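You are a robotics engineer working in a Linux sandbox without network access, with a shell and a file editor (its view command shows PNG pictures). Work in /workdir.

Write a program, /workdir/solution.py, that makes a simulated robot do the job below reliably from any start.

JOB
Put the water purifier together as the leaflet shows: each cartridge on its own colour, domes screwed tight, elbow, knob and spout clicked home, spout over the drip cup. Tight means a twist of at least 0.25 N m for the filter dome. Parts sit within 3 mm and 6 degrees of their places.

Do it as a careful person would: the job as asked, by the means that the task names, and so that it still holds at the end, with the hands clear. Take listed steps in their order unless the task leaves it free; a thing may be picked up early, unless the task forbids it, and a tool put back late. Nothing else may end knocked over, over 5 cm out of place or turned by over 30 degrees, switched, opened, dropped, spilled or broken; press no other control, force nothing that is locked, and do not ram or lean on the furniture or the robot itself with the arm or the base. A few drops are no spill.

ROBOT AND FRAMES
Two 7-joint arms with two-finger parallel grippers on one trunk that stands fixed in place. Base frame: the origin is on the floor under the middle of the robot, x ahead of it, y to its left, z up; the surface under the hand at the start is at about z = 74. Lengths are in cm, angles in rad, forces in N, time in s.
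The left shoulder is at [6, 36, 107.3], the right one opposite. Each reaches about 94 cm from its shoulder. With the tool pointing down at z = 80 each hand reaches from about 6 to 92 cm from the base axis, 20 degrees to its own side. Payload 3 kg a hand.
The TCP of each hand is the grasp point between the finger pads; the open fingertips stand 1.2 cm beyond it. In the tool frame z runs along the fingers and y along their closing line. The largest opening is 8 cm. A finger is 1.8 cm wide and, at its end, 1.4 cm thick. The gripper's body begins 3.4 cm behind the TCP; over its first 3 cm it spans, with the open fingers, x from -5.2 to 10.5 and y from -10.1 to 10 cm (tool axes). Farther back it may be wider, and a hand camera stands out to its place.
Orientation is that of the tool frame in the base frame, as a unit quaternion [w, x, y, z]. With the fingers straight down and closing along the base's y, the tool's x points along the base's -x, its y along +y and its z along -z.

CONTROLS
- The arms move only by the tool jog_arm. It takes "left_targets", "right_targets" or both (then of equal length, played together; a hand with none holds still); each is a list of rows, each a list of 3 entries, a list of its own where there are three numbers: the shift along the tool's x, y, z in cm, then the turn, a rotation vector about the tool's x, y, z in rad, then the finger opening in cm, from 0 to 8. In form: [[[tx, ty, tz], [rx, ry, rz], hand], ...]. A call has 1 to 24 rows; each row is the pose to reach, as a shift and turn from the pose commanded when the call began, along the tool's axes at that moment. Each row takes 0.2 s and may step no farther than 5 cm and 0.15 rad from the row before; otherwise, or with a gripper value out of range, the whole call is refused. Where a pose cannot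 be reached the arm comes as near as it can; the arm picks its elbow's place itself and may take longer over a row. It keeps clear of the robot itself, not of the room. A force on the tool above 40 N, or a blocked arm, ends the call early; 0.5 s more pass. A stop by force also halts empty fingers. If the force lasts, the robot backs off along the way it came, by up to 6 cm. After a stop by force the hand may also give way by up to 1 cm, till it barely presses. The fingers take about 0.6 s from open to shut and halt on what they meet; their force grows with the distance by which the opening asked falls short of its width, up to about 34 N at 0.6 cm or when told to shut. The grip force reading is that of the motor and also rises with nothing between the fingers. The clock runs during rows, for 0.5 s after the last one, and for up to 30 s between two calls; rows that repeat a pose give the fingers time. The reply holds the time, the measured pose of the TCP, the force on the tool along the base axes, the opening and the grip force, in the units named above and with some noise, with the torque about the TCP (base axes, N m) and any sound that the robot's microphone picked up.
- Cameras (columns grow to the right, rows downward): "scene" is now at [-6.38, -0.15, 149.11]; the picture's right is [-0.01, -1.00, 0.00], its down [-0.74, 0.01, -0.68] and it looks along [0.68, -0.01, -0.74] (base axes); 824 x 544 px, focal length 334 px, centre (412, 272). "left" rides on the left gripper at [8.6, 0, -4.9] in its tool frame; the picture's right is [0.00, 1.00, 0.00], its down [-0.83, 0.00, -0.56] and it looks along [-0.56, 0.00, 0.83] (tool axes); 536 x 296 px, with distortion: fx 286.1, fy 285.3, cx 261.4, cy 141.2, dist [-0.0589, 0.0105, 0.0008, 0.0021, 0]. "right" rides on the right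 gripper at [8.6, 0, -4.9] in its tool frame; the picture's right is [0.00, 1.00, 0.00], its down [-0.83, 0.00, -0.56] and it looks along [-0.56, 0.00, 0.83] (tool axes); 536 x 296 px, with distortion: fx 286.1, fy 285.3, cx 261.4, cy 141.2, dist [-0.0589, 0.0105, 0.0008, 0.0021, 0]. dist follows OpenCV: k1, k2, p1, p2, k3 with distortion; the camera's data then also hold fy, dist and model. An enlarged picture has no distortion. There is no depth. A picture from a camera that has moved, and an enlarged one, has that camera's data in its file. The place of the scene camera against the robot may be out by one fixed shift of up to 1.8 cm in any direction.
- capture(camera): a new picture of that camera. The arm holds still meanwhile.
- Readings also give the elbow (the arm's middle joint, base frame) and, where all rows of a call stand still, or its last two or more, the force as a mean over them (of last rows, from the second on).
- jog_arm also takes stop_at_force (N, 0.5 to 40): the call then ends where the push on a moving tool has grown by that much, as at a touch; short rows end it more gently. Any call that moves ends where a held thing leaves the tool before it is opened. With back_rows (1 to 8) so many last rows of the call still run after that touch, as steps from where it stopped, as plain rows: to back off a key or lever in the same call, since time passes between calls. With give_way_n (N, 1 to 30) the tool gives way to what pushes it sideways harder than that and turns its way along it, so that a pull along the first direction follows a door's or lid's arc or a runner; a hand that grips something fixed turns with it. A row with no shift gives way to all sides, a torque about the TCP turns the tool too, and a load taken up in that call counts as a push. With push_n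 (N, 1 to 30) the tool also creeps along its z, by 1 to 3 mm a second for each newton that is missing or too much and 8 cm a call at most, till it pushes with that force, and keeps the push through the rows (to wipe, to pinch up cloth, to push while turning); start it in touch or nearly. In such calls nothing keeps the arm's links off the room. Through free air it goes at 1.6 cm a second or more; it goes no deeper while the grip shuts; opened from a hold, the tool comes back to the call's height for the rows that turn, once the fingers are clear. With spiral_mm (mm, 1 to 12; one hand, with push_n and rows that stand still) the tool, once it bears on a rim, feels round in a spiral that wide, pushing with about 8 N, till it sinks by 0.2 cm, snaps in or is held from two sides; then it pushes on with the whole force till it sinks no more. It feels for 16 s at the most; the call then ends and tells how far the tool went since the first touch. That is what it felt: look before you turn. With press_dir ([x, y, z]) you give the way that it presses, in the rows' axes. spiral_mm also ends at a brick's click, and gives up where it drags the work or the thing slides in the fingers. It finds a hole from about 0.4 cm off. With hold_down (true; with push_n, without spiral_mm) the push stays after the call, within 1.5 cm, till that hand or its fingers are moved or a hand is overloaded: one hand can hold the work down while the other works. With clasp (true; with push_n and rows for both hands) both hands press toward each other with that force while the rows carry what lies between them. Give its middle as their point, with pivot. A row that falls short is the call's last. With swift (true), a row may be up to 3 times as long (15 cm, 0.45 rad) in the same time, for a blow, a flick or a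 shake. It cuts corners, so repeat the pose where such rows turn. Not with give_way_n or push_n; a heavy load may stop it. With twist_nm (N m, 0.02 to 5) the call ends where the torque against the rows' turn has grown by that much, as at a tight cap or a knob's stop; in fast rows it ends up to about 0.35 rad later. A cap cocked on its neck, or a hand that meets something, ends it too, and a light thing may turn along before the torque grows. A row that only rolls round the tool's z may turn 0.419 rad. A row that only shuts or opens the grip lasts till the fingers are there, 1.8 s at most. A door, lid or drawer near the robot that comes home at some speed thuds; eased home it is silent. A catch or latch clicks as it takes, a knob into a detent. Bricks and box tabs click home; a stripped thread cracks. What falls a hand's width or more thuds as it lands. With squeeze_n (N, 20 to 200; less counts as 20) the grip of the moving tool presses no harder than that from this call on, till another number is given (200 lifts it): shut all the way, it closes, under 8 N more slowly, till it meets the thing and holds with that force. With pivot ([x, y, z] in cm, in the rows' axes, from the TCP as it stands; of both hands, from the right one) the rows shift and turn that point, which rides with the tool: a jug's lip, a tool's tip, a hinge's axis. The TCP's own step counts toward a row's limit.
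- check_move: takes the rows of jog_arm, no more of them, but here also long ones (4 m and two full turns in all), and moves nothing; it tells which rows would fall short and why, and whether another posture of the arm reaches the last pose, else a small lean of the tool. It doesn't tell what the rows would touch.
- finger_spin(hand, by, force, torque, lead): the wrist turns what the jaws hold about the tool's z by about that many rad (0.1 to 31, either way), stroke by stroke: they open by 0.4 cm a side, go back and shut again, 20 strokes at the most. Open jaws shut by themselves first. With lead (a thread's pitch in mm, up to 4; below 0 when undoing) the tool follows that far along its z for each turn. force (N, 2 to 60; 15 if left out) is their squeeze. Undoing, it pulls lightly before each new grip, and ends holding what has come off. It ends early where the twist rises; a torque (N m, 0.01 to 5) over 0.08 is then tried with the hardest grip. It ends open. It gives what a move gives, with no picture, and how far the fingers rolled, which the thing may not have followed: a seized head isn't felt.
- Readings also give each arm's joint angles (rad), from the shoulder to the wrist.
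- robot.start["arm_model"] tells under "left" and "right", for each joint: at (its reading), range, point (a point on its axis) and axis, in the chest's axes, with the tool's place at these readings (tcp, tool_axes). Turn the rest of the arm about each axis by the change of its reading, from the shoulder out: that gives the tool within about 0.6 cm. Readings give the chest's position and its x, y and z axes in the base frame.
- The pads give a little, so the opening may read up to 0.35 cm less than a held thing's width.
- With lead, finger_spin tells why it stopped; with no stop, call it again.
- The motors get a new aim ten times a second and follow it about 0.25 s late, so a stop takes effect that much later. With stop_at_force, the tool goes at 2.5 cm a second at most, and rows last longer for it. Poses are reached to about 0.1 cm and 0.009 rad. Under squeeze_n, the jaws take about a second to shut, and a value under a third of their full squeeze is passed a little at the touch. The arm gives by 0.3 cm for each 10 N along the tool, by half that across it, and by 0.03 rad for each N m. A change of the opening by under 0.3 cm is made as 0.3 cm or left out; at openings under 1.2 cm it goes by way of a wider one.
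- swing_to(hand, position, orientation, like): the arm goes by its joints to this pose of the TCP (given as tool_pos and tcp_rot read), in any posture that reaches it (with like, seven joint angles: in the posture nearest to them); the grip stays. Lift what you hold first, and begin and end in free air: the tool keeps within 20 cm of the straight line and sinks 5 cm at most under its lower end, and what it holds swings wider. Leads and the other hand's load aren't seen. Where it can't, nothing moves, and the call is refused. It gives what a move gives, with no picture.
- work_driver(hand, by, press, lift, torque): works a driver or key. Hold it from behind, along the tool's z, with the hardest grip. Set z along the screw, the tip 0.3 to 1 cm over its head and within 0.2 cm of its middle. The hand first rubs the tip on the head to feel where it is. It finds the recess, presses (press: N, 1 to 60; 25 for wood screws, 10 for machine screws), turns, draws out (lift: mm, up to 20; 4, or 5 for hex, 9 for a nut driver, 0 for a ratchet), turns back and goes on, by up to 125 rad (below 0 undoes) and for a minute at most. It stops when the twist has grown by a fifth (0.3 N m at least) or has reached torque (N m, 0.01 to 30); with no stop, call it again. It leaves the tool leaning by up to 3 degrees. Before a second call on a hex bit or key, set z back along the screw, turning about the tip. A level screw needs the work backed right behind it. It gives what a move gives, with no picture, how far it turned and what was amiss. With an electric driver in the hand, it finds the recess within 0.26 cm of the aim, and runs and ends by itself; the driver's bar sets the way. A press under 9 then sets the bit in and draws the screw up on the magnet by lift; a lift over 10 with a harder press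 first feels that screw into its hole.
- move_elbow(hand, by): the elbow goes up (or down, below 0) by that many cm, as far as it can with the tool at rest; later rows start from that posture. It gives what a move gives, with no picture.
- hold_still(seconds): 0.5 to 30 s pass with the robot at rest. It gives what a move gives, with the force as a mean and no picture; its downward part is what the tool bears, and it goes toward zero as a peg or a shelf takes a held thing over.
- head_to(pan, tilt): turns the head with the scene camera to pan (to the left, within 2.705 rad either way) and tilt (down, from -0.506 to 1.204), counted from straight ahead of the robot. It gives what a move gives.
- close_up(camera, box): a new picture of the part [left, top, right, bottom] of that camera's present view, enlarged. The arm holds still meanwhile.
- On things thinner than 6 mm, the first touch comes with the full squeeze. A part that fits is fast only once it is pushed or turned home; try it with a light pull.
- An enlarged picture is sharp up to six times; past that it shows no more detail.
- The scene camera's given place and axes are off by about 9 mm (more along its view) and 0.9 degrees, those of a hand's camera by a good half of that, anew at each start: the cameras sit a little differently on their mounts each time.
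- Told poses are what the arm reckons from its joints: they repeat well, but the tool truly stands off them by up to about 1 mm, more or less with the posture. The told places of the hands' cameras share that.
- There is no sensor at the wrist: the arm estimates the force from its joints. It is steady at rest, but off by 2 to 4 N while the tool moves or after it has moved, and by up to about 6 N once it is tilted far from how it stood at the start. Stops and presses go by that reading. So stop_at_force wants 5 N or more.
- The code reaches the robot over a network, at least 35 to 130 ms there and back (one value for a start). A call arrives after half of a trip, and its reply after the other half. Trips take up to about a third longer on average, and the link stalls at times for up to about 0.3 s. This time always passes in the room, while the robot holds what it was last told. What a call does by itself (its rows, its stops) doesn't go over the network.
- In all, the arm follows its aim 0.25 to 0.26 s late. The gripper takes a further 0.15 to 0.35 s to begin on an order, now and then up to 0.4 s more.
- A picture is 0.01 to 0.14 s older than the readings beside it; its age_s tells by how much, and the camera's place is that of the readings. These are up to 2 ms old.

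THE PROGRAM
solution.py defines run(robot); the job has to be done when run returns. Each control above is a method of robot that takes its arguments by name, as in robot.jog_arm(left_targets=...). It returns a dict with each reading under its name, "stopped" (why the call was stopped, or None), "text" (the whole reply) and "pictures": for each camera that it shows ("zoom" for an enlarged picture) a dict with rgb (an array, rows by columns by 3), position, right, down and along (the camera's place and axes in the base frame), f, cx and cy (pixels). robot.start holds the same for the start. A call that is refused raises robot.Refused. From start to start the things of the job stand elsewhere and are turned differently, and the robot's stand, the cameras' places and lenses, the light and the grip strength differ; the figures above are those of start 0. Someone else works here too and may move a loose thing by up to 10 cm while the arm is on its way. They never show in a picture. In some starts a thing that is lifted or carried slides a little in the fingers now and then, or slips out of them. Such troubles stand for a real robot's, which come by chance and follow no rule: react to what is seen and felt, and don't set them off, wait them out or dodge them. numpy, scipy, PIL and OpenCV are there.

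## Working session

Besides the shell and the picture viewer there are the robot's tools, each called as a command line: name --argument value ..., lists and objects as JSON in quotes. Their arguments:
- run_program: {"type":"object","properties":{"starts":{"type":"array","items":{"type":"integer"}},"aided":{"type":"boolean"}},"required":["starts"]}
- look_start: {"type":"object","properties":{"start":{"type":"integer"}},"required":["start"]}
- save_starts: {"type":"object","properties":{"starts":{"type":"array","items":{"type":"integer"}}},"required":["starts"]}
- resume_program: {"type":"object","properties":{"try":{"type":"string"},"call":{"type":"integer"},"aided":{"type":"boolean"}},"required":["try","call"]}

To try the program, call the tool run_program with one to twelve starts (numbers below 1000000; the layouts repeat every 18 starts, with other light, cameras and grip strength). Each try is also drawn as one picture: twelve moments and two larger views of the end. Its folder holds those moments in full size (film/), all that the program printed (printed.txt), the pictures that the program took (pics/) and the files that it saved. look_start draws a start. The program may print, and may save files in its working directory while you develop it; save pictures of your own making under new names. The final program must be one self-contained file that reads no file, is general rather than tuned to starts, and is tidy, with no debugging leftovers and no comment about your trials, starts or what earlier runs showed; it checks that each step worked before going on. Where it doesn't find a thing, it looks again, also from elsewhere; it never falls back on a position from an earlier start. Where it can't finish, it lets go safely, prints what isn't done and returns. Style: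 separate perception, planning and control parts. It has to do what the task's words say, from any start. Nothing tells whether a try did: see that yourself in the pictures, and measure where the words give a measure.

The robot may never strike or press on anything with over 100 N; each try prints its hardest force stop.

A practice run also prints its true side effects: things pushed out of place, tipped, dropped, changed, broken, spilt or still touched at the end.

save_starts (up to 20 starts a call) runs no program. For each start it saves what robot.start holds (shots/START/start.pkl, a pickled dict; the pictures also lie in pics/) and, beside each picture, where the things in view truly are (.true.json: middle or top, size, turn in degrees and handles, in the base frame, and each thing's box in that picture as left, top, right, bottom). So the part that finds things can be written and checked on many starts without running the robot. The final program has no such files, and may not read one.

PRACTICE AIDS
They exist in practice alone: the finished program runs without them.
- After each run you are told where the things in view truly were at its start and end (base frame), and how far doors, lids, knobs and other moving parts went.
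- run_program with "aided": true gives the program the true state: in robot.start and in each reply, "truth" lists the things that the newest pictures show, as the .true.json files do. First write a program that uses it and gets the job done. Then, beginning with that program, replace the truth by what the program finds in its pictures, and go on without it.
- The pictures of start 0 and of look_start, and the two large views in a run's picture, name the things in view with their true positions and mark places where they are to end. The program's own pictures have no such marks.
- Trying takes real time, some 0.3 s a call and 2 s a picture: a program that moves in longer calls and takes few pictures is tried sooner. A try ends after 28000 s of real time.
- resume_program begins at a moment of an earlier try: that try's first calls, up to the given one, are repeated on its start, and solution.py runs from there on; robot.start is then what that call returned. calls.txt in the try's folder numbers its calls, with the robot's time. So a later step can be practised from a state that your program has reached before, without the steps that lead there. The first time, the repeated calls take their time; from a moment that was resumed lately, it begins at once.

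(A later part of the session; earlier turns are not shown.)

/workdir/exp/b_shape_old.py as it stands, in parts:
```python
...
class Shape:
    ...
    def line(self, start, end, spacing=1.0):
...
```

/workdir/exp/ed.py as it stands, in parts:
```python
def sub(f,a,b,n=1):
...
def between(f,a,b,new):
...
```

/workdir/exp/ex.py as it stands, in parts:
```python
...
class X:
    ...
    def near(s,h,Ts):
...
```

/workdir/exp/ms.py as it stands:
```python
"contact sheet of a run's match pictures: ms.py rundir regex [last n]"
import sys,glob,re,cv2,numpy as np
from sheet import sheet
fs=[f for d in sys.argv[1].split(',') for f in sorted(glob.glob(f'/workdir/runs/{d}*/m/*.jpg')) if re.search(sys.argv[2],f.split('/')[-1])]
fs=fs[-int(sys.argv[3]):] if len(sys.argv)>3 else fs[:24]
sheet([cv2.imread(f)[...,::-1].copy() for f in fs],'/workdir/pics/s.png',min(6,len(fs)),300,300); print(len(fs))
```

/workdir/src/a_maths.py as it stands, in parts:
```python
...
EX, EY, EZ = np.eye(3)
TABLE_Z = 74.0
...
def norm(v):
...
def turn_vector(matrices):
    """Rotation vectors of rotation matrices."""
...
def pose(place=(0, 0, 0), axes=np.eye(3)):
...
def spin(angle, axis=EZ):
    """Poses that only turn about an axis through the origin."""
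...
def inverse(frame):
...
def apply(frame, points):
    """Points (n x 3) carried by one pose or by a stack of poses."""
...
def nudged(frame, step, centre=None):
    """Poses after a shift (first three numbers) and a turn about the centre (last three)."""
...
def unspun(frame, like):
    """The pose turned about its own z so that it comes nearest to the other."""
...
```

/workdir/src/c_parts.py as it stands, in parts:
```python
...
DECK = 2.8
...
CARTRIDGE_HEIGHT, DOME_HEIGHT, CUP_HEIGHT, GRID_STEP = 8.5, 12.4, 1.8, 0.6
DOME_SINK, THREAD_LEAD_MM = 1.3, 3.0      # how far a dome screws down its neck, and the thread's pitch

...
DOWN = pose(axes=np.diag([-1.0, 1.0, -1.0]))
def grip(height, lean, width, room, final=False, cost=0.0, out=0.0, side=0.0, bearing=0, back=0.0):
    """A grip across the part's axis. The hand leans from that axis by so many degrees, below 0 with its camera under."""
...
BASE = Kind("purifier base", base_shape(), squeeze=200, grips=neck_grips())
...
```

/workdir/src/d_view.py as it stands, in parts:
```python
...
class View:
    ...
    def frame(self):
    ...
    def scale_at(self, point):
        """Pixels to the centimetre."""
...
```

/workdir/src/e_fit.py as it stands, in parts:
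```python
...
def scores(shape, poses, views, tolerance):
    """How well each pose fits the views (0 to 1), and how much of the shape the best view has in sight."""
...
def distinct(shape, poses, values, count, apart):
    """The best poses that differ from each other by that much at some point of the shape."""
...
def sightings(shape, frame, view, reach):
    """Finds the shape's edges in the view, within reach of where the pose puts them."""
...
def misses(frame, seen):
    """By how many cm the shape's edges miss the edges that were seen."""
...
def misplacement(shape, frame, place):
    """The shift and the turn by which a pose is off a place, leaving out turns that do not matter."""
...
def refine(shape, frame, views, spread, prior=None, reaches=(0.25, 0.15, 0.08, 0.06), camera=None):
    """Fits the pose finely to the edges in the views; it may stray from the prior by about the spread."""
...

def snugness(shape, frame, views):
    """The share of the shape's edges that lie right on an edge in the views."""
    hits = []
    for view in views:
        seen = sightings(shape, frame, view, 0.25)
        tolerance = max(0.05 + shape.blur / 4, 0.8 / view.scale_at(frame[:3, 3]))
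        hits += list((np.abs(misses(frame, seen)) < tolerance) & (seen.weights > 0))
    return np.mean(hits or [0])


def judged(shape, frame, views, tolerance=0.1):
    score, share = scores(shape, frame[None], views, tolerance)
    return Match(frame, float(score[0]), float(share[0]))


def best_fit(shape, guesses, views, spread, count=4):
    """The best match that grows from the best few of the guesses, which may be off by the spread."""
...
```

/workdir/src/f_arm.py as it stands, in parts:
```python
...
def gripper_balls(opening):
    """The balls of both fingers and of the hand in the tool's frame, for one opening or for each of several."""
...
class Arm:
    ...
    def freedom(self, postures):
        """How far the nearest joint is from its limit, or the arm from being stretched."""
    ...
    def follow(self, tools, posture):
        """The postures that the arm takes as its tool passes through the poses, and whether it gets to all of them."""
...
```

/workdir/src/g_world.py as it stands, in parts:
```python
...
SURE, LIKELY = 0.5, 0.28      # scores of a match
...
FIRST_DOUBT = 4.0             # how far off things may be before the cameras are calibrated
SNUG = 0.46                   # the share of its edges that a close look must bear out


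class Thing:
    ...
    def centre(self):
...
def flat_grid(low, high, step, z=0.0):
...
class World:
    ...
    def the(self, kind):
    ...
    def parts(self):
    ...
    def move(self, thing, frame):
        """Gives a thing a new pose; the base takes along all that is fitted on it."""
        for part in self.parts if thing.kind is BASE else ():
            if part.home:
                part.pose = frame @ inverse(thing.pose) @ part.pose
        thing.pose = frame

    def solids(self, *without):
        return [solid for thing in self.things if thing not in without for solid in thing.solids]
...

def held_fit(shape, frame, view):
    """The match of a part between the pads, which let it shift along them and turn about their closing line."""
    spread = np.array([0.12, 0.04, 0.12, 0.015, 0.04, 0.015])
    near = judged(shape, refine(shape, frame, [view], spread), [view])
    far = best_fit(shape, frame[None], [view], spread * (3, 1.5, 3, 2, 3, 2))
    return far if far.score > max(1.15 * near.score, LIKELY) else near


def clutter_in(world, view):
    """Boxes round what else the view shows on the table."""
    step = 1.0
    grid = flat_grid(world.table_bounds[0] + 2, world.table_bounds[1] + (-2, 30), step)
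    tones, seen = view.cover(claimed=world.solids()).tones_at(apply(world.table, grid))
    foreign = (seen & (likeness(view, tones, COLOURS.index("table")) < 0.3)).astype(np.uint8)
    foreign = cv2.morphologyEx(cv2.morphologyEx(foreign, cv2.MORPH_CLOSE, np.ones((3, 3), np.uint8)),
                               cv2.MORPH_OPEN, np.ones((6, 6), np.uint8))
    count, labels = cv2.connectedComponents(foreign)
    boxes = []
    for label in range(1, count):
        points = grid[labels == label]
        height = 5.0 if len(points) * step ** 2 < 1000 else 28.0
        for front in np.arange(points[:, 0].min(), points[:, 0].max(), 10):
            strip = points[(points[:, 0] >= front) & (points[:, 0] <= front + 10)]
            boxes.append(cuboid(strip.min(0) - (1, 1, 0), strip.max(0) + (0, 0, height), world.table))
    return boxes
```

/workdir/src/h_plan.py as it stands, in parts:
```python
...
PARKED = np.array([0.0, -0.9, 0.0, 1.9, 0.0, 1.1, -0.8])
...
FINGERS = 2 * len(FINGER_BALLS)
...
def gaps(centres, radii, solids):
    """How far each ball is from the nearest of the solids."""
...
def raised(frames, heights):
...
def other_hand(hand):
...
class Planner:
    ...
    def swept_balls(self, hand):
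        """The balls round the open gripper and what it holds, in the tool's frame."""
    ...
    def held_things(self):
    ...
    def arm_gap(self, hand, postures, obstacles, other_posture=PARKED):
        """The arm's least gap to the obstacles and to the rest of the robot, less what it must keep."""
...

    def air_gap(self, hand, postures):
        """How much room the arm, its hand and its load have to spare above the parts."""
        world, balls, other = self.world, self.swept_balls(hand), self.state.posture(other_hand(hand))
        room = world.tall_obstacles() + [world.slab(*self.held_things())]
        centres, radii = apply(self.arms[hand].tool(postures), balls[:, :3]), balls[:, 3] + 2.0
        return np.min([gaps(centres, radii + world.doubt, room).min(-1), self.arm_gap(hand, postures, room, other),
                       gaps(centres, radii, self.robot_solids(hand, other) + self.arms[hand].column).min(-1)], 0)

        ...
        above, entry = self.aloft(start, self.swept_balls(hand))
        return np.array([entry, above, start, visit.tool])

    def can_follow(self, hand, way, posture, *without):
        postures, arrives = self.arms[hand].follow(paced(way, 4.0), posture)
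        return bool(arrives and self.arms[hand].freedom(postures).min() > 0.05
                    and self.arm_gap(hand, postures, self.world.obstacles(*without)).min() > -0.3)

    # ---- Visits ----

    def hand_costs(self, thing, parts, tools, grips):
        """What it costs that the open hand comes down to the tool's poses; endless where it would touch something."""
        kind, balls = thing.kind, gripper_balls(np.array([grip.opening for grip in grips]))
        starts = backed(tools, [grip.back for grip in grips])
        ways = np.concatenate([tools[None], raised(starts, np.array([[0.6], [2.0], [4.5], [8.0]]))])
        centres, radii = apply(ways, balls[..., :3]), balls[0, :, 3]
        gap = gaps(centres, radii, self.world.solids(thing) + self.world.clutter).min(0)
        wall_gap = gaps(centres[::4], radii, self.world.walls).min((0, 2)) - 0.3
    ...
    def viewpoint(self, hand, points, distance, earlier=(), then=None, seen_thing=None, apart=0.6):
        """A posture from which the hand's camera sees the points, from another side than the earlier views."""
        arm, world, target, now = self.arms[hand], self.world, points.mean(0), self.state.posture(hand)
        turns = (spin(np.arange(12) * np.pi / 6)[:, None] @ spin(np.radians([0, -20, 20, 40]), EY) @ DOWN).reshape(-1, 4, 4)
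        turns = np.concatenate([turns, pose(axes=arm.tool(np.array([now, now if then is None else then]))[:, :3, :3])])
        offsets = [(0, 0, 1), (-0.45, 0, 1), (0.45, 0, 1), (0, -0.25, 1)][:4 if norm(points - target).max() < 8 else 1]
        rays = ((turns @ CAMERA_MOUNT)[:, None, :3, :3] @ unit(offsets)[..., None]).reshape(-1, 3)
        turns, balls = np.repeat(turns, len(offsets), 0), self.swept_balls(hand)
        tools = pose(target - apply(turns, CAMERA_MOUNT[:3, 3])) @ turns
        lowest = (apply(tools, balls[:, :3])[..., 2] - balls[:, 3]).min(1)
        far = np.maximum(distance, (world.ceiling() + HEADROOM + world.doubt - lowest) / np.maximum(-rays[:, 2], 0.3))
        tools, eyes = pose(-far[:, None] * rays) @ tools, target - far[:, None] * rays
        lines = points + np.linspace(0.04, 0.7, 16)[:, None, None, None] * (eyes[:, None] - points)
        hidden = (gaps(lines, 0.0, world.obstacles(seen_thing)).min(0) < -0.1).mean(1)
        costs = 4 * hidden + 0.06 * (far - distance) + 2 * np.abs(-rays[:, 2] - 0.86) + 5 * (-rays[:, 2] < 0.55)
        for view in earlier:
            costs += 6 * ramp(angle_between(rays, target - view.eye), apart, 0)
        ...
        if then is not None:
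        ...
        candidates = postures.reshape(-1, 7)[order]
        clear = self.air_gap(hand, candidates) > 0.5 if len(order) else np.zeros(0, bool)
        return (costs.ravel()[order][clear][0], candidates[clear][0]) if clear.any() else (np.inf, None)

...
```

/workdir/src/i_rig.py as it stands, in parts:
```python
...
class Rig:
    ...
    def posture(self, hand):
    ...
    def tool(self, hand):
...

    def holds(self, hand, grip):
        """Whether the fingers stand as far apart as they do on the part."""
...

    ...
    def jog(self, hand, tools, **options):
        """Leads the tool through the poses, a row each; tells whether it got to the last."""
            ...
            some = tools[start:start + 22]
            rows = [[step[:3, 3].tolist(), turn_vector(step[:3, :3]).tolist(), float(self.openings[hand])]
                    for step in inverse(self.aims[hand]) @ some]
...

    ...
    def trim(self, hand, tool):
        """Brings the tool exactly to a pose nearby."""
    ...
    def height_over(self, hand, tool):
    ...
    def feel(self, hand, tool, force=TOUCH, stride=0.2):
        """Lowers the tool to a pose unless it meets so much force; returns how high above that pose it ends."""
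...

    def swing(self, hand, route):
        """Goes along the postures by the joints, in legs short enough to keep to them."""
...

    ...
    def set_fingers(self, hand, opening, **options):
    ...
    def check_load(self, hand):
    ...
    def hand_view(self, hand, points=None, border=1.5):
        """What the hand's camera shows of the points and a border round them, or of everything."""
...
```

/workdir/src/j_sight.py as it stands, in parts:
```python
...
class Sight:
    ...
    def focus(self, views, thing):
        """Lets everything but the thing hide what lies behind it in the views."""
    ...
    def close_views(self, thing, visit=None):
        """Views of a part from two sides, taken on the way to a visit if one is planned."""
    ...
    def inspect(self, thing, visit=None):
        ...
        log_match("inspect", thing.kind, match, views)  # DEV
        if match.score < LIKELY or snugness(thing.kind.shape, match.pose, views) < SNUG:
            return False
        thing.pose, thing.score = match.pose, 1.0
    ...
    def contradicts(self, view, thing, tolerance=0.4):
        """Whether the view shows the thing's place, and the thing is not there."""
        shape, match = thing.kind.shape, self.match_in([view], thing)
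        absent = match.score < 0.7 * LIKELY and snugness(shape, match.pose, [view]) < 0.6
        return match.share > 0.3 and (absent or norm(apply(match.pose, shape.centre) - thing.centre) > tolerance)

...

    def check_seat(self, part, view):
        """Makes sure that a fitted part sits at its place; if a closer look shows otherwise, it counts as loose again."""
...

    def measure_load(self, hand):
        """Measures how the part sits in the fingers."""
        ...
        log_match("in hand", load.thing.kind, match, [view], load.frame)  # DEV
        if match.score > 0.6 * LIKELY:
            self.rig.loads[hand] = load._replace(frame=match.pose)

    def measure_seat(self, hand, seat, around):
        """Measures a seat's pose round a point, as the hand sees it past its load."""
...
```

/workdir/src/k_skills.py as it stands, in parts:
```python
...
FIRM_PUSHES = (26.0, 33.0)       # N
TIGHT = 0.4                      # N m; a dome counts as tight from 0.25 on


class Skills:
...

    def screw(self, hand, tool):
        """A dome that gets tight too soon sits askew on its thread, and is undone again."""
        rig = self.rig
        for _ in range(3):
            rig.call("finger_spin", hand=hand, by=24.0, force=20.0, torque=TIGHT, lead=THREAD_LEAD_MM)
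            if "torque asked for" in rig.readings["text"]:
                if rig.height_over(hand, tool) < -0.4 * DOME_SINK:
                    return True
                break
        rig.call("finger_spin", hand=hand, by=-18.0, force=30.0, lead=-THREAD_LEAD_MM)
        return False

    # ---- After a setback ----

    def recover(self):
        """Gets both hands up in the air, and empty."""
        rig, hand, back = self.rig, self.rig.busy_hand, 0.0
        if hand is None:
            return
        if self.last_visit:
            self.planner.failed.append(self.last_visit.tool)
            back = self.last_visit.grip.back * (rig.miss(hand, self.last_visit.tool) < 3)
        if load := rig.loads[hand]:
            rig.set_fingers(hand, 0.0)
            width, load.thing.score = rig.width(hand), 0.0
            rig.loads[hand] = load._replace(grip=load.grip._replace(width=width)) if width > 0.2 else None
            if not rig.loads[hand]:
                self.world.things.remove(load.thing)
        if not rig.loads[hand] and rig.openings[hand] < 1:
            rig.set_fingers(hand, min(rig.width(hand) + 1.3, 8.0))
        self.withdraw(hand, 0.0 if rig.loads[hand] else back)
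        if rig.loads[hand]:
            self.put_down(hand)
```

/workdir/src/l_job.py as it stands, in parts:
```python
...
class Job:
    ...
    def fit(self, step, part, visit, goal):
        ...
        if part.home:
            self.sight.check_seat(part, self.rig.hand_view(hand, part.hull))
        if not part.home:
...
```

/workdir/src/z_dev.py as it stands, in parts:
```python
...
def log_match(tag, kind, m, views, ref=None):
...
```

resume_program --try "028_start59" --call 419 --aided true

```text
start 59: the program ran to its end; ended at 730 s after 25 calls; force stops 0; side effects: none; picture: runs/030_start59/film.png
truly, at the start (base frame, cm): purifier base middle [56.9, -22.4, 77.1], turned -85.0 degrees; sealing ring middle [37.8, -9.2, 75.7], turned -89.0 degrees; sediment cartridge middle [42.1, 11.0, 78.2], turned 77.0 degrees; cartridge stopper middle [44.0, -43.9, 75.3], turned -85.0 degrees; sealing ring middle [37.9, -16.7, 75.7], turned -89.0 degrees; carbon cartridge middle [50.1, 6.9, 78.2], turned 69.0 degrees; cartridge stopper middle [31.4, -31.9, 75.3], turned -29.0 degrees; sealing ring middle [38.1, -24.2, 75.7], turned -89.0 degrees; mineral cartridge middle [30.7, 2.5, 78.2], turned -99.0 degrees; cartridge stopper middle [50.2, -45.9, 75.3], turned -68.0 degrees; drip cup middle [56.8, -57.3, 74.9], turned -20.0 degrees; drip grid middle [47.3, -55.5, 75.1], turned 67.0 degrees; filter dome middle [66.0, -55.0, 76.7], turned 177.0 degrees; filter dome middle [57.2, -47.2, 80.2], turned -72.0 degrees; filter dome middle [74.2, -48.4, 76.7], turned -162.0 degrees; hose elbow middle [42.2, -1.3, 75.0], turned -34.0 degrees
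truly, at the end (base frame, cm): purifier base middle [56.8, -22.4, 77.1], turned -85.0 degrees; sediment cartridge middle [60.4, -12.1, 82.8], turned 38.0 degrees; sealing ring middle [61.5, -22.0, 77.0], turned -150.0 degrees; carbon cartridge middle [61.4, -22.0, 82.8], turned 0.0 degrees; sealing ring middle [62.3, -32.0, 77.0], turned -145.0 degrees; mineral cartridge middle [62.2, -32.0, 82.8], turned 156.0 degrees; cartridge stopper middle [62.2, -32.0, 87.4], turned -21.0 degrees; drip cup middle [56.8, -57.3, 74.9], turned -20.0 degrees; drip grid middle [47.3, -55.5, 75.1], turned 67.0 degrees; filter dome middle [61.4, -22.0, 83.5], turned 175.0 degrees; filter dome middle [60.5, -12.0, 83.5], turned 130.0 degrees; filter dome middle [74.2, -48.4, 76.7], turned -162.0 degrees; hose elbow middle [42.2, -1.3, 75.0], turned -34.0 degrees; curved spout middle [64.3, 12.1, 75.3], turned -104.0 degrees; tap knob middle [43.1, -48.9, 75.5], turned -89.0 degrees; water purifier leaflet middle [84.6, -19.3, 87.3], turned -90.0 degrees
.24, -22.01, 89.61] F [1.9, 4.2, 0.1] M [0.1, -0.15, -0.01] w 5.26 [-0.5, 0.4, 0.7, 2.1, -0.4, 0.7, -3.0] 
turn 679.9 [61.34, -22.08, 89.43] F [3.5, 1.8, 0.9] M [-0.06, 0.39, -0.03] w 5.26 [0.3, 0.3, -0.0, 2.1, 0.0, 0.7, 1.5] 
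back 684.4 [61.26, -22.09, 89.39] F [0.4, 1.1, -0.4] M [0.11, -0.06, 0.11] w 6.55 [-0.4, 0.4, 0.7, 2.1, -0.4, 0.7, -2.9] 
shut 686.3 [61.24, -22.03, 89.39] F [0.6, 3.3, -0.3] M [0.07, -0.19, 0.06] w 5.32 [-0.4, 0.4, 0.7, 2.1, -0.4, 0.7, -2.9] 
turn 693.3 [61.37, -22.13, 89.24] F [2.4, 1.7, 1.7] M [0.03, 0.03, -0.03] w 5.26 [0.3, 0.3, -0.1, 2.1, 0.0, 0.7, 1.6] 
back 697.6 [61.27, -22.08, 89.16] F [0.7, 2.2, -2.0] M [0.04, -0.13, 0.07] w 6.58 [-0.5, 0.4, 0.7, 2.1, -0.4, 0.7, -2.9] 
shut 699.3 [61.26, -22.05, 89.17] F [1.5, 4.1, -1.5] M [0.13, -0.14, 0.07] w 5.21 [-0.5, 0.4, 0.7, 2.1, -0.4, 0.7, -2.9] 
turn 706.3 [61.4, -22.11, 88.97] F [2.3, 4.0, 0.9] M [-0.25, 0.11, 0.03] w 5.18 [0.3, 0.3, -0.1, 2.1, 0.0, 0.7, 1.6] 
back 710.6 [61.3, -22.06, 88.93] F [0.6, 0.4, -1.3] M [0.15, 0.06, 0.03] w 6.58 [-0.5, 0.4, 0.7, 2.1, -0.4, 0.7, -2.9] 
shut 712.5 [61.3, -22.06, 88.91] F [1.2, 3.0, 0.0] M [0.1, -0.14, 0.2] w 5.32 [-0.5, 0.4, 0.7, 2.1, -0.4, 0.7, -2.9] 
turn 717.9 [61.35, -22.04, 88.79] F [-1.5, 4.5, 0.7] M [0.02, -0.22, -0.3] w 5.29 [0.3, 0.3, -0.0, 2.1, 0.0, 0.7, 1.4]  stopped in row 24 (right hand): the torque grew by the amount asked; the commanded pose is now the measured o
still 719.5 [61.35, -22.05, 88.79] F [-2.9, 3.8, 2.5] M [0.02, 0.05, -0.17] w 5.29 [0.3, 0.3, -0.0, 2.1, 0.0, 0.7, 1.4] 
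open 720.8 [61.43, -22.16, 88.78] F [0.5, 1.4, 0.2] M [-0.03, -0.1, 0.18] w 6.58 [0.3, 0.3, -0.0, 2.1, 0.0, 0.7, 1.4] 
shut 722.7 [61.4, -22.17, 88.8] F [-1.8, -1.4, 3.0] M [-0.21, 0.49, 0.14] w 5.26 [0.3, 0.3, -0.0, 2.1, 0.0, 0.7, 1.4] 
creep 723.9 [61.4, -22.16, 88.8] F [-1.0, -2.3, 0.6] M [-0.01, -0.15, 0.82] w 5.26 [0.3, 0.3, -0.0, 2.1, 0.0, 0.7, 1.4] 
creep 725.1 [61.39, -22.1, 88.77] F [1.6, 1.0, -0.2] M [0.14, 0.05, 0.93] w 5.29 [0.3, 0.3, -0.0, 2.1, 0.0, 0.7, 1.4] 
creep 726.2 [61.37, -22.06, 88.77] F [2.0, 2.5, 0.6] M [-0.06, 0.28, 0.67] w 5.29 [0.3, 0.3, -0.0, 2.1, 0.0, 0.7, 1.4] 
creep 727.4 [61.38, -22.07, 88.77] F [1.5, 1.9, 0.3] M [0.03, 0.12, 0.71] w 5.29 [0.3, 0.3, -0.0, 2.1, 0.0, 0.7, 1.5] 
creep 728.6 [61.38, -22.07, 88.77] F [1.2, 1.4, -0.2] M [0.08, -0.01, 0.64] w 5.26 [0.3, 0.3, -0.1, 2.1, 0.0, 0.7, 1.5] 
open 729.9 [61.41, -22.11, 88.77] F [0.5, 1.7, -0.8] M [-0.05, -0.08, 0.05] w 6.58 [0.3, 0.3, -0.1, 2.1, 0.0, 0.7, 1.5]
```

```bash
cd /workdir && cat > exp/main_spin3.py <<'EOF'
import cv2, numpy as np
from scipy.spatial.transform import Rotation
def run(robot):
    def show(tag, r, look=True):
        R = Rotation.from_quat(np.roll(r['right_tcp_rot'], -1)).as_matrix(); t = ''
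        if look:
            T = robot.capture(camera='right')['truth']; T = T['things'] if isinstance(T, dict) else T
            t = [(x['name'][-4:], x.get('turn_deg', x.get('yaw_deg', [v for k, v in x.items() if 'turn' in k or 'yaw' in k]))) for x in T if 'base' in x['name'] or ('dome' in x['name'] and abs(x['centre'][1] + 22) < 2)]
        print(tag, 'z', r['right_tool_pos'][2], 'yaw %.1f' % np.degrees(np.arctan2(R[1, 0], R[0, 0])), 'Mz', r['right_moment'][2], 'w', r['right_width'], t, r['text'].split('head pan, tilt')[-1][17:].replace('\n', ' ')[:50])
        return r
    def roll(angle, step, opening, lead=.3, **o):
        n = int(np.ceil(abs(angle) / step)); a = np.linspace(0, angle, n + 1)[1:]
        return robot.jog_arm(right_targets=[[[0, 0, lead * x / 6.283], [0, 0, x], opening] for x in a], **o)
    def fingers(w, **o): return robot.jog_arm(right_targets=[[[0, 0, 0], [0, 0, 0], w]] * 2, **o)
    r = robot.start
    for a in (4.8, 4.8, 4.8, 2.8, 0):
        fingers(6.6)
        r = roll(-(r['right_joint angles'][6] + 3.2), .4, 6.6, 0)
        r = show('shut', fingers(0.0))
        if a: r = show('turn', roll(a, .35, 0.0, twist_nm=.3))
    for i in range(22):
        r = show('creep', roll(.15, .05, 0.0))
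    show('open', fingers(6.6))
EOF
cp exp/main_spin3.py solution.py
```

```text
(no output)
```

resume_program --try "028_start59" --call 419 --aided true

```text
start 59: the program ran to its end; ended at 741 s after 74 calls; force stops 0; side effects: none; picture: runs/031_start59/film.png
truly, at the start (base frame, cm): purifier base middle [56.9, -22.4, 77.1], turned -85.0 degrees; sealing ring middle [37.8, -9.2, 75.7], turned -89.0 degrees; sediment cartridge middle [42.1, 11.0, 78.2], turned 77.0 degrees; cartridge stopper middle [44.0, -43.9, 75.3], turned -85.0 degrees; sealing ring middle [37.9, -16.7, 75.7], turned -89.0 degrees; carbon cartridge middle [50.1, 6.9, 78.2], turned 69.0 degrees; cartridge stopper middle [31.4, -31.9, 75.3], turned -29.0 degrees; sealing ring middle [38.1, -24.2, 75.7], turned -89.0 degrees; mineral cartridge middle [30.7, 2.5, 78.2], turned -99.0 degrees; cartridge stopper middle [50.2, -45.9, 75.3], turned -68.0 degrees; drip cup middle [56.8, -57.3, 74.9], turned -20.0 degrees; drip grid middle [47.3, -55.5, 75.1], turned 67.0 degrees; filter dome middle [66.0, -55.0, 76.7], turned 177.0 degrees; filter dome middle [57.2, -47.2, 80.2], turned -72.0 degrees; filter dome middle [74.2, -48.4, 76.7], turned -162.0 degrees; hose elbow middle [42.2, -1.3, 75.0], turned -34.0 degrees
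truly, at the end (base frame, cm): purifier base middle [56.8, -22.3, 77.1], turned -85.0 degrees; sealing ring middle [60.4, -11.8, 77.0], turned -130.0 degrees; sediment cartridge middle [60.4, -12.0, 82.8], turned 38.0 degrees; sealing ring middle [61.4, -21.9, 77.0], turned -150.0 degrees; carbon cartridge middle [61.3, -21.9, 82.8], turned 0.0 degrees; sealing ring middle [62.3, -31.9, 77.0], turned -145.0 degrees; mineral cartridge middle [62.2, -31.9, 82.8], turned 157.0 degrees; cartridge stopper middle [62.2, -31.9, 87.4], turned -21.0 degrees; drip cup middle [56.8, -57.3, 74.9], turned -20.0 degrees; drip grid middle [47.3, -55.5, 75.1], turned 67.0 degrees; filter dome middle [61.4, -21.9, 83.5], turned 173.0 degrees; filter dome middle [60.4, -11.9, 83.5], turned 130.0 degrees; filter dome middle [74.2, -48.4, 76.7], turned -162.0 degrees; hose elbow middle [42.2, -1.3, 75.0], turned -34.0 degrees; curved spout middle [64.3, 12.1, 75.3], turned -104.0 degrees; tap knob middle [43.1, -48.9, 75.5], turned -89.0 degrees
)] 
turn z 89.46 yaw 142.5 Mz 0.15 w 5.26 [('base', [-85.0]), ('dome', [-59.0])]  stopped in row 14 (right hand): the torque grew b
shut z 89.49 yaw 19.1 Mz 0.08 w 5.18 [('base', [-85.0]), ('dome', [-59.0])] 
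turn z 89.31 yaw 103.6 Mz 0.03 w 5.18 [('base', [-85.0]), ('dome', [26.0])] 
shut z 89.24 yaw 16.7 Mz 0.05 w 5.29 [('base', [-85.0]), ('dome', [25.0])] 
turn z 89.05 yaw 101.2 Mz -0.02 w 5.26 [('base', [-85.0]), ('dome', [110.0])] 
shut z 88.97 yaw 16.1 Mz 0.0 w 5.29 [('base', [-85.0]), ('dome', [109.0])] 
turn z 88.87 yaw -144.8 Mz 0.09 w 5.29 [('base', [-85.0]), ('dome', [-51.0])] 
shut z 88.85 yaw 22.0 Mz 0.04 w 5.21 [('base', [-85.0]), ('dome', [-51.0])] 
creep z 88.85 yaw 13.3 Mz 0.0 w 5.21 [('base', [-85.0]), ('dome', [-60.0])] 
creep z 88.84 yaw 4.8 Mz 0.08 w 5.21 [('base', [-85.0]), ('dome', [-69.0])] 
creep z 88.84 yaw -3.9 Mz 0.0 w 5.21 [('base', [-85.0]), ('dome', [-77.0])] 
creep z 88.83 yaw -12.4 Mz 0.19 w 5.21 [('base', [-85.0]), ('dome', [-86.0])] 
creep z 88.83 yaw -21.0 Mz 0.14 w 5.21 [('base', [-85.0]), ('dome', [-95.0])] 
creep z 88.82 yaw -29.5 Mz 0.08 w 5.21 [('base', [-85.0]), ('dome', [-103.0])] 
creep z 88.82 yaw -38.3 Mz 0.17 w 5.21 [('base', [-85.0]), ('dome', [-112.0])] 
creep z 88.81 yaw -46.8 Mz 0.09 w 5.21 [('base', [-85.0]), ('dome', [-120.0])] 
creep z 88.81 yaw -55.4 Mz 0.13 w 5.21 [('base', [-85.0]), ('dome', [-129.0])] 
creep z 88.8 yaw -64.2 Mz 0.11 w 5.21 [('base', [-85.0]), ('dome', [-138.0])] 
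creep z 88.8 yaw -72.6 Mz 0.05 w 5.21 [('base', [-85.0]), ('dome', [-146.0])] 
creep z 88.78 yaw -81.2 Mz 0.25 w 5.21 [('base', [-85.0]), ('dome', [-155.0])] 
creep z 88.77 yaw -89.8 Mz 0.09 w 5.21 [('base', [-85.0]), ('dome', [-163.0])] 
creep z 88.77 yaw -98.2 Mz 0.18 w 5.21 [('base', [-85.0]), ('dome', [-172.0])] 
creep z 88.76 yaw -106.7 Mz 0.24 w 5.21 [('base', [-85.0]), ('dome', [180.0])] 
creep z 88.75 yaw -113.8 Mz 0.89 w 5.24 [('base', [-85.0]), ('dome', [175.0])] 
creep z 88.75 yaw -123.2 Mz 0.74 w 5.29 [('base', [-85.0]), ('dome', [175.0])] 
creep z 88.75 yaw -131.8 Mz 0.55 w 5.21 [('base', [-85.0]), ('dome', [175.0])] 
creep z 88.75 yaw -139.4 Mz 1.07 w 5.24 [('base', [-85.0]), ('dome', [174.0])] 
creep z 88.75 yaw -148.8 Mz 0.72 w 5.29 [('base', [-85.0]), ('dome', [174.0])] 
creep z 88.75 yaw -157.7 Mz 0.43 w 5.21 [('base', [-85.0]), ('dome', [174.0])] 
creep z 88.76 yaw -165.1 Mz 1.03 w 5.24 [('base', [-85.0]), ('dome', [174.0])] 
open z 88.76 yaw -165.2 Mz -0.03 w 6.64 [('base', [-85.0]), ('dome', [173.0])]
```

```bash
cd /workdir && cat src/a_maths.py | grep -n "^def " && sed -n 40,138p src/f_arm.py
```

```text
19:def norm(v):
23:def unit(v):
28:def turn(vectors):
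34:def turn_vector(matrices):
40:def pose(place=(0, 0, 0), axes=np.eye(3)):
47:def spin(angle, axis=EZ):
52:def inverse(frame):
57:def apply(frame, points):
64:def frame_along(axis, origin=(0, 0, 0)):
71:def nudged(frame, step, centre=None):
78:def blend(start, end, shares):
85:def unspun(frame, like):
91:def angle_between(a, b):
95:def ramp(value, zero, one):
    sine = (twist - np.swapaxes(twist, -1, -2))[..., (2, 0, 1), (1, 2, 0)] / 2
    angle = np.arctan2(norm(sine), (np.trace(twist, axis1=-2, axis2=-1) - 1) / 2)
    return np.concatenate([(wanted - actual)[..., :3, 3] / 100, unit(sine) * angle[..., None]], -1)


class Arm:
    """One arm's kinematics. Postures are seven joint angles, or stacks of them."""

    def __init__(self, model, chest, inward):
        self.at, self.limits = np.array(model["at"]), np.array(model["range"]).T
        self.points, self.axes = apply(chest, model["point"]), unit(model["axis"]) @ chest[:3, :3].T
        self.tool_at = chest @ pose(model["tcp"], turn(turn_vector(np.transpose(model["tool_axes"]))))
        self.screws = np.zeros((7, 4, 4))
        self.screws[:, :3, :3] = np.cross(np.eye(3), self.axes[:, None])
        self.screws[:, :3, 3] = np.cross(self.points, self.axes)
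        self.shoulder = self.points[0]
        self.column = [cylinder(8.0, -34, 6, pose(self.shoulder)), cylinder(11.0, -34, -26, pose(self.shoulder))]
        self.links, self.balls = self.wrapping(inward)

    def wrapping(self, inward):
        """The balls round the arm at the model's posture, and the link that carries each."""
        shoulder, _, upper, elbow, wrist, _, flange = self.points
        back = unit((elbow - wrist) @ self.axes[4] * self.axes[4])
        panel, up = self.axes[5] * np.sign(self.axes[5] @ inward), -self.tool_at[:3, 2]
        balls = [(0, shoulder + side * self.axes[1], 6.3) for side in (-7, 7)]
        balls += [(1, shoulder + share * (upper - shoulder), 6.3) for share in (0.4, 0.6, 0.8)]
        balls += [(2, elbow + side * self.axes[3], 6.3) for side in (-5.5, 0, 5.5)]
        balls += [(4, wrist + far * back + side * panel, radius) for far, side, radius in
                  ((32, 0, 6.3), (26, 0, 6.0), (21, 2, 6.0), (16, 6, 4.8), (11, 8.5, 4.3), (6, 9, 4.3), (0, 8, 5.4))]
        balls += [(5, wrist, 5.4), (5, flange + 14.2 * up, 5.2), (5, flange + 9 * up, 5.2)]
        return np.array([link for link, _, _ in balls]), np.array([(*centre, radius) for _, centre, radius in balls])

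    def motions(self, postures):
        """How each link has moved from the model's posture."""
        angles = (postures - self.at)[..., None, None]
        motions = np.eye(4) + np.sin(angles) * self.screws + (1 - np.cos(angles)) * (self.screws @ self.screws)
        for joint in range(1, 7):
            motions[..., joint, :, :] = motions[..., joint - 1, :, :] @ motions[..., joint, :, :]
        return motions

    def tool(self, postures):
        return self.motions(postures)[..., 6, :, :] @ self.tool_at

    def ball_centres(self, postures):
        motions = self.motions(postures)[..., self.links, :3, :]
        return (motions[..., :3] @ self.balls[:, :3, None])[..., 0] + motions[..., 3]

    def body(self, posture, opening=None):
        """The arm as solids; given the opening, with its gripper."""
        balls = [ball(*pair) for pair in zip(self.ball_centres(posture), self.balls[:, 3])]
        if opening is not None:
            balls += carried(self.tool(posture), [ball(row[:3], row[3]) for row in gripper_balls(opening)])
        return balls + self.column

    def freedom(self, postures):
        """How far the nearest joint is from its limit, or the arm from being stretched."""
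        return np.minimum(np.minimum(postures - self.limits[0], self.limits[1] - postures).min(-1), postures[..., 3] - 0.5)

    def solve(self, tools, postures, rounds=25, easing=0):
        """Moves the postures by least steps to the tool's poses, as the robot does; tells which get there.

        For the first easing rounds the arm also uses its spare freedom to keep its joints off their limits.
        """
        postures = np.array(postures, float)
        for done in range(rounds + 1):
            motions = self.motions(postures)
            actual = motions[..., 6, :, :] @ self.tool_at
            errors = pose_errors(tools, actual)
            if done == rounds or (done >= easing and np.abs(errors).max() < 1e-4):
                break
            axes = (motions[..., :3, :3] @ self.axes[..., None])[..., 0]
            points = (motions[..., :3, :3] @ self.points[..., None])[..., 0] + motions[..., :3, 3]
            rates = np.concatenate([np.cross(axes, actual[..., None, :3, 3] - points) / 100, axes], -1)
            wish = (np.clip(postures, self.limits[0] + 0.45, self.limits[1] - 0.45) - postures)[..., None] * (done < easing)
            back = np.swapaxes(rates, -1, -2)
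            step = (wish + rates @ np.linalg.solve(back @ rates + 1e-4 * np.eye(6), errors[..., None] - back @ wish))[..., 0]
            step /= np.maximum(np.abs(step).max(-1, keepdims=True) / 0.35, 1)
            postures = np.clip(postures + step, *self.limits)
        return postures, norm(errors) < 2e-3

    def follow(self, tools, posture):
        """The postures that the arm takes as its tool passes through the poses, and whether it gets to all of them."""
        postures, arrives = [], True
        for tool in tools:
            posture, there = self.solve(tool, posture, 5)
            postures.append(posture)
            arrives = arrives & there
        return np.array(postures), arrives

    def postures_for(self, tools, swivels=(0.0, -0.7, 0.7, 1.3)):
        """For each swivel of the elbow and each pose a posture, and whether it reaches the pose."""
        seeds = np.tile(EASY_POSTURE, (len(swivels), len(tools), 1))
        reach, swivel = tools[:, :3, 3] - 20 * tools[:, :3, 2] - self.shoulder, np.array(swivels)[:, None]
        seeds[..., 0] = np.sign(self.axes[0, 2]) * np.arctan2(reach[:, 1], reach[:, 0]) + swivel
        seeds[..., 2] = -swivel * np.sign(self.axes[0] @ self.axes[2])
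        twist = np.swapaxes(self.tool(seeds)[..., :3, :3], -1, -2) @ tools[:, :3, :3]
        roll = np.arctan2(twist[..., 1, 0] - twist[..., 0, 1], twist[..., 0, 0] + twist[..., 1, 1])
        seeds[..., 6] += roll * np.sign(self.axes[6] @ self.tool_at[:3, 2])
        return self.solve(tools, np.clip(seeds, self.limits[0] + 0.2, self.limits[1] - 0.2), 22, easing=14)
```

```bash
cd /workdir && python3 - <<'EOF'
import re,glob
for d in sorted(glob.glob('runs/01[789]*')+glob.glob('runs/02[0-8]*')):
    try: L=open(d+'/log.txt').read()
    except: continue
    for m in re.finditer(r'inspect #(\d+) (\D+) ([\d.]+) sh([\d.]+) sn([\d.]+) (e\d+) (.*) tilt (\d+)',L):
        sc,sh,sn=(float(m.group(i)) for i in (3,4,5))
        if .55<sc+sn<1.0: print(d[5:],m.group(1),m.group(2)[-9:],sc,sh,sn,m.group(6),m.group(7),m.group(8))
EOF
```

```text
023_start42 41 knob 0.36 1.0 0.44 e4457759 [59.06, -58.39, 74.98] 1
028_start59 198 lter dome 0.49 1.0 0.45 e6765679 [74.09, -48.55, 76.78] 91
028_start59 204 lter dome 0.55 1.0 0.44 e8756789 [74.05, -48.49, 76.78] 90
```

```bash
cd /workdir && python3 - <<'EOF'
import re,glob,numpy as np
A=[]
for d in sorted(glob.glob('runs/01[5-9]*')+glob.glob('runs/02[0-8]*')):
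    try: L=open(d+'/log.txt').read()
    except: continue
    for m in re.finditer(r'inspect #(\d+) (\D+) ([\d.]+) sh([\d.]+) sn([\d.]+) (e\d+) (.*) tilt (\d+)',L):
        sc,sh,sn=(float(m.group(i)) for i in (3,4,5)); A.append((sc+sn,d[5:],m.group(1),m.group(2)[-9:],sc,sh,sn,m.group(6)))
A.sort(); print(len(A))
for a in A[:22]: print(*a[1:])
EOF
cd exp; python3 ms.py 023_start42 "inspect_04[13]"
```

```text
245
025_start42 114 stopper 0.01 1.0 0.23 e2000009
025_start50 97 lter dome 0.08 1.0 0.26 e0111258
028_start60 88 cartridge 0.08 1.0 0.26 e3101148
028_start64 196 lter dome 0.09 1.0 0.33 e0223039
028_start60 86 cartridge 0.16 1.0 0.33 e3523064
023_start42 41 knob 0.36 1.0 0.44 e4457759
028_start59 198 lter dome 0.49 1.0 0.45 e6765679
028_start59 204 lter dome 0.55 1.0 0.44 e8756789
028_start59 38 lter dome 0.38 1.0 0.65 e6455679
028_start59 226 lter dome 0.4 1.0 0.65 e5485669
028_start60 98 cartridge 0.34 0.97 0.72 e7787739
028_start59 156 lter dome 0.55 1.0 0.52 e6678779
028_start59 190 lter dome 0.42 0.97 0.66 e6666685
028_start60 37 lter dome 0.47 1.0 0.61 e6555689
028_start59 192 lter dome 0.4 0.85 0.71 e5475776
028_start68 207 lter dome 0.36 1.0 0.76 e5445669
026_start50 195 lter dome 0.39 1.0 0.74 e4645588
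026_start50 37 lter dome 0.58 1.0 0.55 e8667889
028_start64 216 lter dome 0.49 1.0 0.64 e7778769
028_start68 262 knob 0.53 1.0 0.6 e7668879
028_start60 100 cartridge 0.34 1.0 0.8 e8979839
028_start60 108 cartridge 0.48 1.0 0.66 e8888859
4
```

View /workdir/pics/s.png

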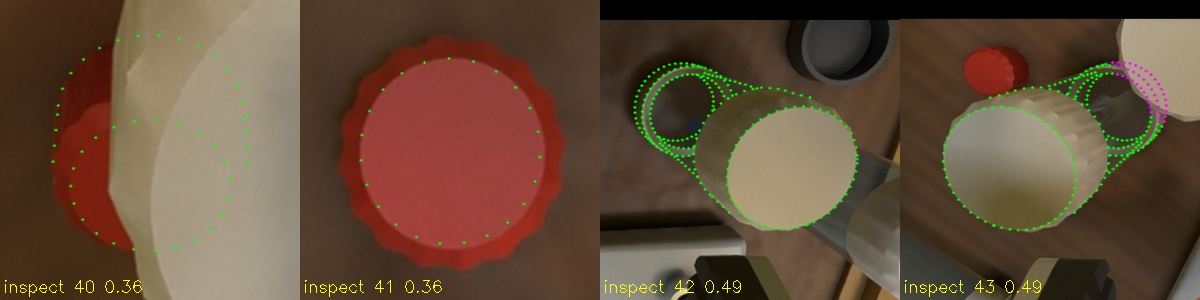

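```bash
cd /workdir/exp && python3 - <<'EOF'
from ed import *
# ---- fits
between('e_fit.py','def snugness(','def judged(','''def edge_misses(shape, frame, view, reach):
    """By how many cm each edge of the shape misses an edge in the view; endless where there is none."""
    seen = sightings(shape, frame, view, reach)
    return np.where(seen.weights > 0, np.abs(misses(frame, seen)), np.inf)


def snugness(shape, frame, views):
    """The share of the shape's edges that lie right on an edge in the views."""
    hits = np.concatenate([edge_misses(shape, frame, view, 0.25) < max(0.05 + shape.blur / 4, 0.8 / view.scale_at(frame[:3, 3]))
                           for view in views])
    return hits.mean() if len(hits) else 0.0


def closeness(shape, frame, views):
    """Like snugness, but fine enough to tell two good fits apart."""
    offsets = np.concatenate([edge_misses(shape, frame, view, 0.15) for view in views]) / (0.03 + shape.blur / 15)
    return np.mean(1 / (1 + offsets ** 2)) if len(offsets) else 0.0


''')
s=open('/workdir/src/e_fit.py').read().rstrip('\n')+'''


def wary_fit(shape, expected, guesses, views, spread, widest):
    """The match near the expected pose, unless one that grows from the guesses fits the edges clearly better."""
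    starts = distinct(shape, guesses, scores(shape, guesses, views, 0.15)[0], 8, 0.3)
    fits = [refine(shape, expected, views, spread)] + [refine(shape, start, views, widest, expected) for start in (expected, *starts)]
    worths = [closeness(shape, fit, views) - 0.06 * norm(misplacement(shape, fit, expected) * (1, 1, 1, 5, 5, 5)) for fit in fits]
    worths[0] += 0.07
    return judged(shape, fits[np.argmax(worths)], views)


def borne_out(shape, match, views):
    """Whether close views bear a match out."""
    return match.score + snugness(shape, match.pose, views) > 0.82
'''
open('/workdir/src/e_fit.py','w').write(s)
sub('g_world.py','''SNUG = 0.46                   # the share of its edges that a close look must bear out
''','')
between('g_world.py','def held_fit(','def clutter_in(','''def held_fit(shape, frame, view):
    """The match of a part between the pads, which let it shift along them and turn about their closing line."""
    spread = np.array([0.12, 0.04, 0.12, 0.015, 0.04, 0.015])
    slides = [(x, 0, z, 0, tip, 0) for x in np.arange(-1, 1.1, 0.25) for z in np.arange(-0.5, 1.3, 0.25)
              for tip in np.arange(-0.3, 0.31, 0.05)]
    return wary_fit(shape, frame, nudged(frame, np.array(slides), np.zeros(3)), [view], spread, spread * (5, 1, 5, 1, 5, 1))


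def seated_fit(shape, place, views):
    """The match of a part that should sit at a place, but may stand higher, beside it or askew."""
    shifts = np.vstack([flat_grid((-1.2, -1.2), (1.2, 1.2), 0.3, z).reshape(-1, 3) for z in np.arange(0, 2, 0.3)])
    sway = min(0.2, 0.6 / shape.size)
    askew = best_fit(shape, pose(shifts) @ place, views, (0.25, 0.25, 0.25, sway, sway, sway)).pose
    return wary_fit(shape, place, np.array([askew]), views, np.repeat([0.12, 0.02], 3), np.repeat([0.6, sway], 3))


''')
# ---- sight
sub('j_sight.py','''            if part.home:
                self.check_seat(part, mosaic)
            elif self.contradicts(mosaic, part):
                part.score = 0.0
''','''            if self.contradicts(mosaic, part, 0.25 if part.home else 0.4):
                part.score = 0.0
            if part.home and part.score < SURE:
                self.check_seat(part)
''')
sub('j_sight.py','''        if match.score < LIKELY or snugness(thing.kind.shape, match.pose, views) < SNUG:
''','''        if not borne_out(thing.kind.shape, match, views):
''')
between('j_sight.py','    def check_seat(','    def measure_load(','''    def check_seat(self, part):
        """Measures a fitted part against the base from two sides; if it is off its place, it counts as loose again."""
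        base, shape, views = self.world.the(BASE), part.kind.shape, self.close_views(part)
        self.measure_seat(self.rig.busy_hand, base, np.array([*part.centre[:2], TABLE_Z + DECK]))
        match = seated_fit(shape, part.pose, self.focus(views, part))
        offset = misplacement(shape, match.pose, part.pose)
        log_match("check", part.kind, match, views, part.pose)  # DEV
        astray = norm(offset[:3]) > 0.35 or norm(offset[3:]) > np.radians(6)
        if match.share > 0.4 and (astray or snugness(shape, match.pose, views) < 0.4):
            part.home, part.pose, part.score = None, match.pose, 0.0
        else:
            part.score = 1.0

''')
sub('j_sight.py','''        if match.score > 0.6 * LIKELY:
            self.rig.loads''','''        if snugness(shape, match.pose, [view]) > 0.4:
            self.rig.loads''')
sub('j_sight.py','''        absent = match.score < 0.7 * LIKELY and snugness(shape, match.pose, [view]) < 0.6
''','''        absent = match.score < 0.7 * LIKELY and snugness(shape, match.pose, [view]) < 0.5
''')
# ---- planner
sub('h_plan.py','''    def air_gap(self, hand, postures):
        """How much room the arm, its hand and its load have to spare above the parts."""
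        world, balls, other = self.world, self.swept_balls(hand), self.state.posture(other_hand(hand))
''','''    def air_gap(self, hand, postures, alone=False):
        """How much room the arm, its hand and its load have to spare above the parts; alone, with the other arm parked."""
        world, balls = self.world, self.swept_balls(hand)
        other = PARKED if alone else self.state.posture(other_hand(hand))
''')
sub('h_plan.py','clear = self.air_gap(hand, candidates) > 0.5','clear = self.air_gap(hand, candidates, alone=True) > 0.5')
sub('h_plan.py','''    # ---- Visits ----
''','''    def roll_range(self, hand, tool):
        """The angles, less than half a turn apart, between which the hand can roll about the z of a pose that it is near."""
        arm, balls, obstacles = self.arms[hand], gripper_balls(8.0)[FINGERS:], self.world.obstacles(*self.held_things())
        tools = tool @ spin(np.outer(np.arange(1, 31) / 10, (-1, 1)))
        postures = arm.follow(tools, np.tile(self.state.posture(hand), (2, 1)))[0]
        free = ((arm.freedom(postures) > 0.08) & (self.arm_gap(hand, postures, obstacles) > 0)
                & (gaps(apply(tools, balls[:, :3]), balls[:, 3], obstacles).min(-1) > 0.5))
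        back, ahead = np.maximum(np.logical_and.accumulate(free).sum(0) / 10, 0.25)
        back = min(back, max(1.5, 3.0 - ahead))
        return -back, min(ahead, 3.0 - back)

    # ---- Visits ----
''')
# ---- rig
sub('i_rig.py','''    def holds(self, hand, grip):''','''    def twist(self, hand):
        """The torque with which a right-hand thread under the tool resists being tightened."""
        return self.readings[f"{hand}_moment"][2]

    def roll_from(self, hand, tool):
        return turn_vector((inverse(tool) @ self.tool(hand))[:3, :3])[2]

    def holds(self, hand, grip):''')
sub('i_rig.py','''    def swing(self, hand, route):''','''    def roll(self, hand, angle, lead=0.0, **options):
        """Rolls the tool about its z, going along it by the lead for each radian; tells whether nothing stopped it."""
        angles = np.linspace(0, angle, int(abs(angle) / (0.2 if lead else 0.38)) + 2)[1:]
        return self.jog(hand, self.aims[hand] @ pose(np.outer(lead * angles, EZ)) @ spin(angles), **options)

    def swing(self, hand, route):''')
sub('i_rig.py','[[step[:3, 3].tolist(), turn_vector(step[:3, :3]).tolist(),','[[step[:3, 3].round(5).tolist(), turn_vector(step[:3, :3]).round(5).tolist(),')
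sub('c_parts.py','''DOME_SINK, THREAD_LEAD_MM = 1.3, 3.0      # how far a dome screws down its neck, and the thread's pitch''',
'''DOME_SINK = 1.3                           # how far a dome goes down its neck
THREAD, LEAD = 0.92, 0.3 / (2 * np.pi)    # how much of that it is screwed, and how much for each radian''')
# ---- skills
sub('k_skills.py','TIGHT = 0.4 ','TIGHT = 0.5 ')
between('k_skills.py','    def screw(','    # ---- After a setback','''    def screw(self, hand, tool):
        """A dome that gets tight before it is down sits askew or on something, and is undone again."""
        rig, load = self.rig, self.rig.loads[hand]
        due = min(DOME_SINK - 0.6 + rig.feel(hand, raised(tool, -0.6)), THREAD) if rig.height_over(hand, tool) > -0.3 \\
            else DOME_SINK + rig.height_over(hand, tool)
        upright = unspun(pose((*(tool @ load.frame)[:2, 3], rig.tool(hand)[2, 3])) @ DOWN, rig.tool(hand))
        sunk, tight = self.wind(hand, upright, due + 0.4)
        say('screwed %.2f of %.2f' % (sunk, due), tight)  # DEV
        if tight and sunk > due - 0.25:
            return True
        self.wind(hand, raised(upright, -sunk), -THREAD)
        return False

    def wind(self, hand, upright, depth):
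        """Turns the load stroke by stroke till it has sunk or risen so far, or is tight; returns both findings."""
        rig, sunk, inward = self.rig, 0.0, depth > 0
        first, last = sorted(self.planner.roll_range(hand, upright), reverse=not inward)
        for _ in range(MOST_STROKES):
            start = raised(upright, -sunk) @ spin(first)
            rig.set_fingers(hand, rig.loads[hand].grip.width + 1.3)
            rig.roll(hand, first - rig.roll_from(hand, upright))
            rig.trim(hand, start)
            rig.set_fingers(hand, 0.0, squeeze_n=20 if inward else 200)
            rig.check_load(hand)
            easy = rig.roll(hand, last - first, LEAD, twist_nm=0.7 * TIGHT if inward else 5.0)
            sunk += LEAD * (rig.roll_from(hand, upright) - first)
            if inward and not easy and self.tighten(hand):
                return sunk, True
            if abs(sunk) > abs(depth):
                break
        return sunk, False

    def tighten(self, hand):
        """Twists the load in tiny steps; tells whether it came to resist as a tight dome does."""
        self.rig.set_fingers(hand, 0.0, squeeze_n=200)
        for _ in range(10):
            self.rig.roll(hand, 0.015)
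            say('twist', self.rig.twist(hand), self.rig.readings[f"{hand}_gripper_force"])  # DEV
            if self.rig.twist(hand) > TIGHT:
                return True
        return False

''')
sub('k_skills.py','''a dome counts as tight from 0.25 on
''','''a dome counts as tight from 0.25 on
MOST_STROKES = 60
''')
sub('l_job.py','''            self.sight.check_seat(part, self.rig.hand_view(hand, part.hull))''','''            self.sight.check_seat(part)''')
EOF
sed -n 64,98p ../src/a_maths.py
```

```text
def frame_along(axis, origin=(0, 0, 0)):
    """A pose whose z runs along the axis."""
    z = unit(axis)
    x = unit(np.cross(EY if abs(z[1]) < 0.9 else EZ, z))
    return pose(origin, np.column_stack([x, np.cross(z, x), z]))


def nudged(frame, step, centre=None):
    """Poses after a shift (first three numbers) and a turn about the centre (last three)."""
    step, centre = np.asarray(step, float), frame[..., :3, 3] if centre is None else centre
    rotation = turn(step[..., 3:])
    return pose(centre + step[..., :3] - (rotation @ centre[..., None])[..., 0], rotation) @ frame


def blend(start, end, shares):
    """Poses on the straight way between two poses."""
    shares = np.asarray(shares, float)[:, None]
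    twist = turn_vector(end[:3, :3] @ start[:3, :3].T)
    return pose(start[:3, 3] + shares * (end[:3, 3] - start[:3, 3]), turn(shares * twist) @ start[:3, :3])


def unspun(frame, like):
    """The pose turned about its own z so that it comes nearest to the other."""
    twist = inverse(like) @ frame
    return frame @ spin(-np.arctan2(twist[1, 0] - twist[0, 1], twist[0, 0] + twist[1, 1]))


def angle_between(a, b):
    return np.arccos(np.clip(np.sum(unit(a) * unit(b), axis=-1), -1, 1))


def ramp(value, zero, one):
    """0 at the one bound, 1 at the other, straight in between."""
    return np.clip((value - zero) / (one - zero), 0, 1)
```

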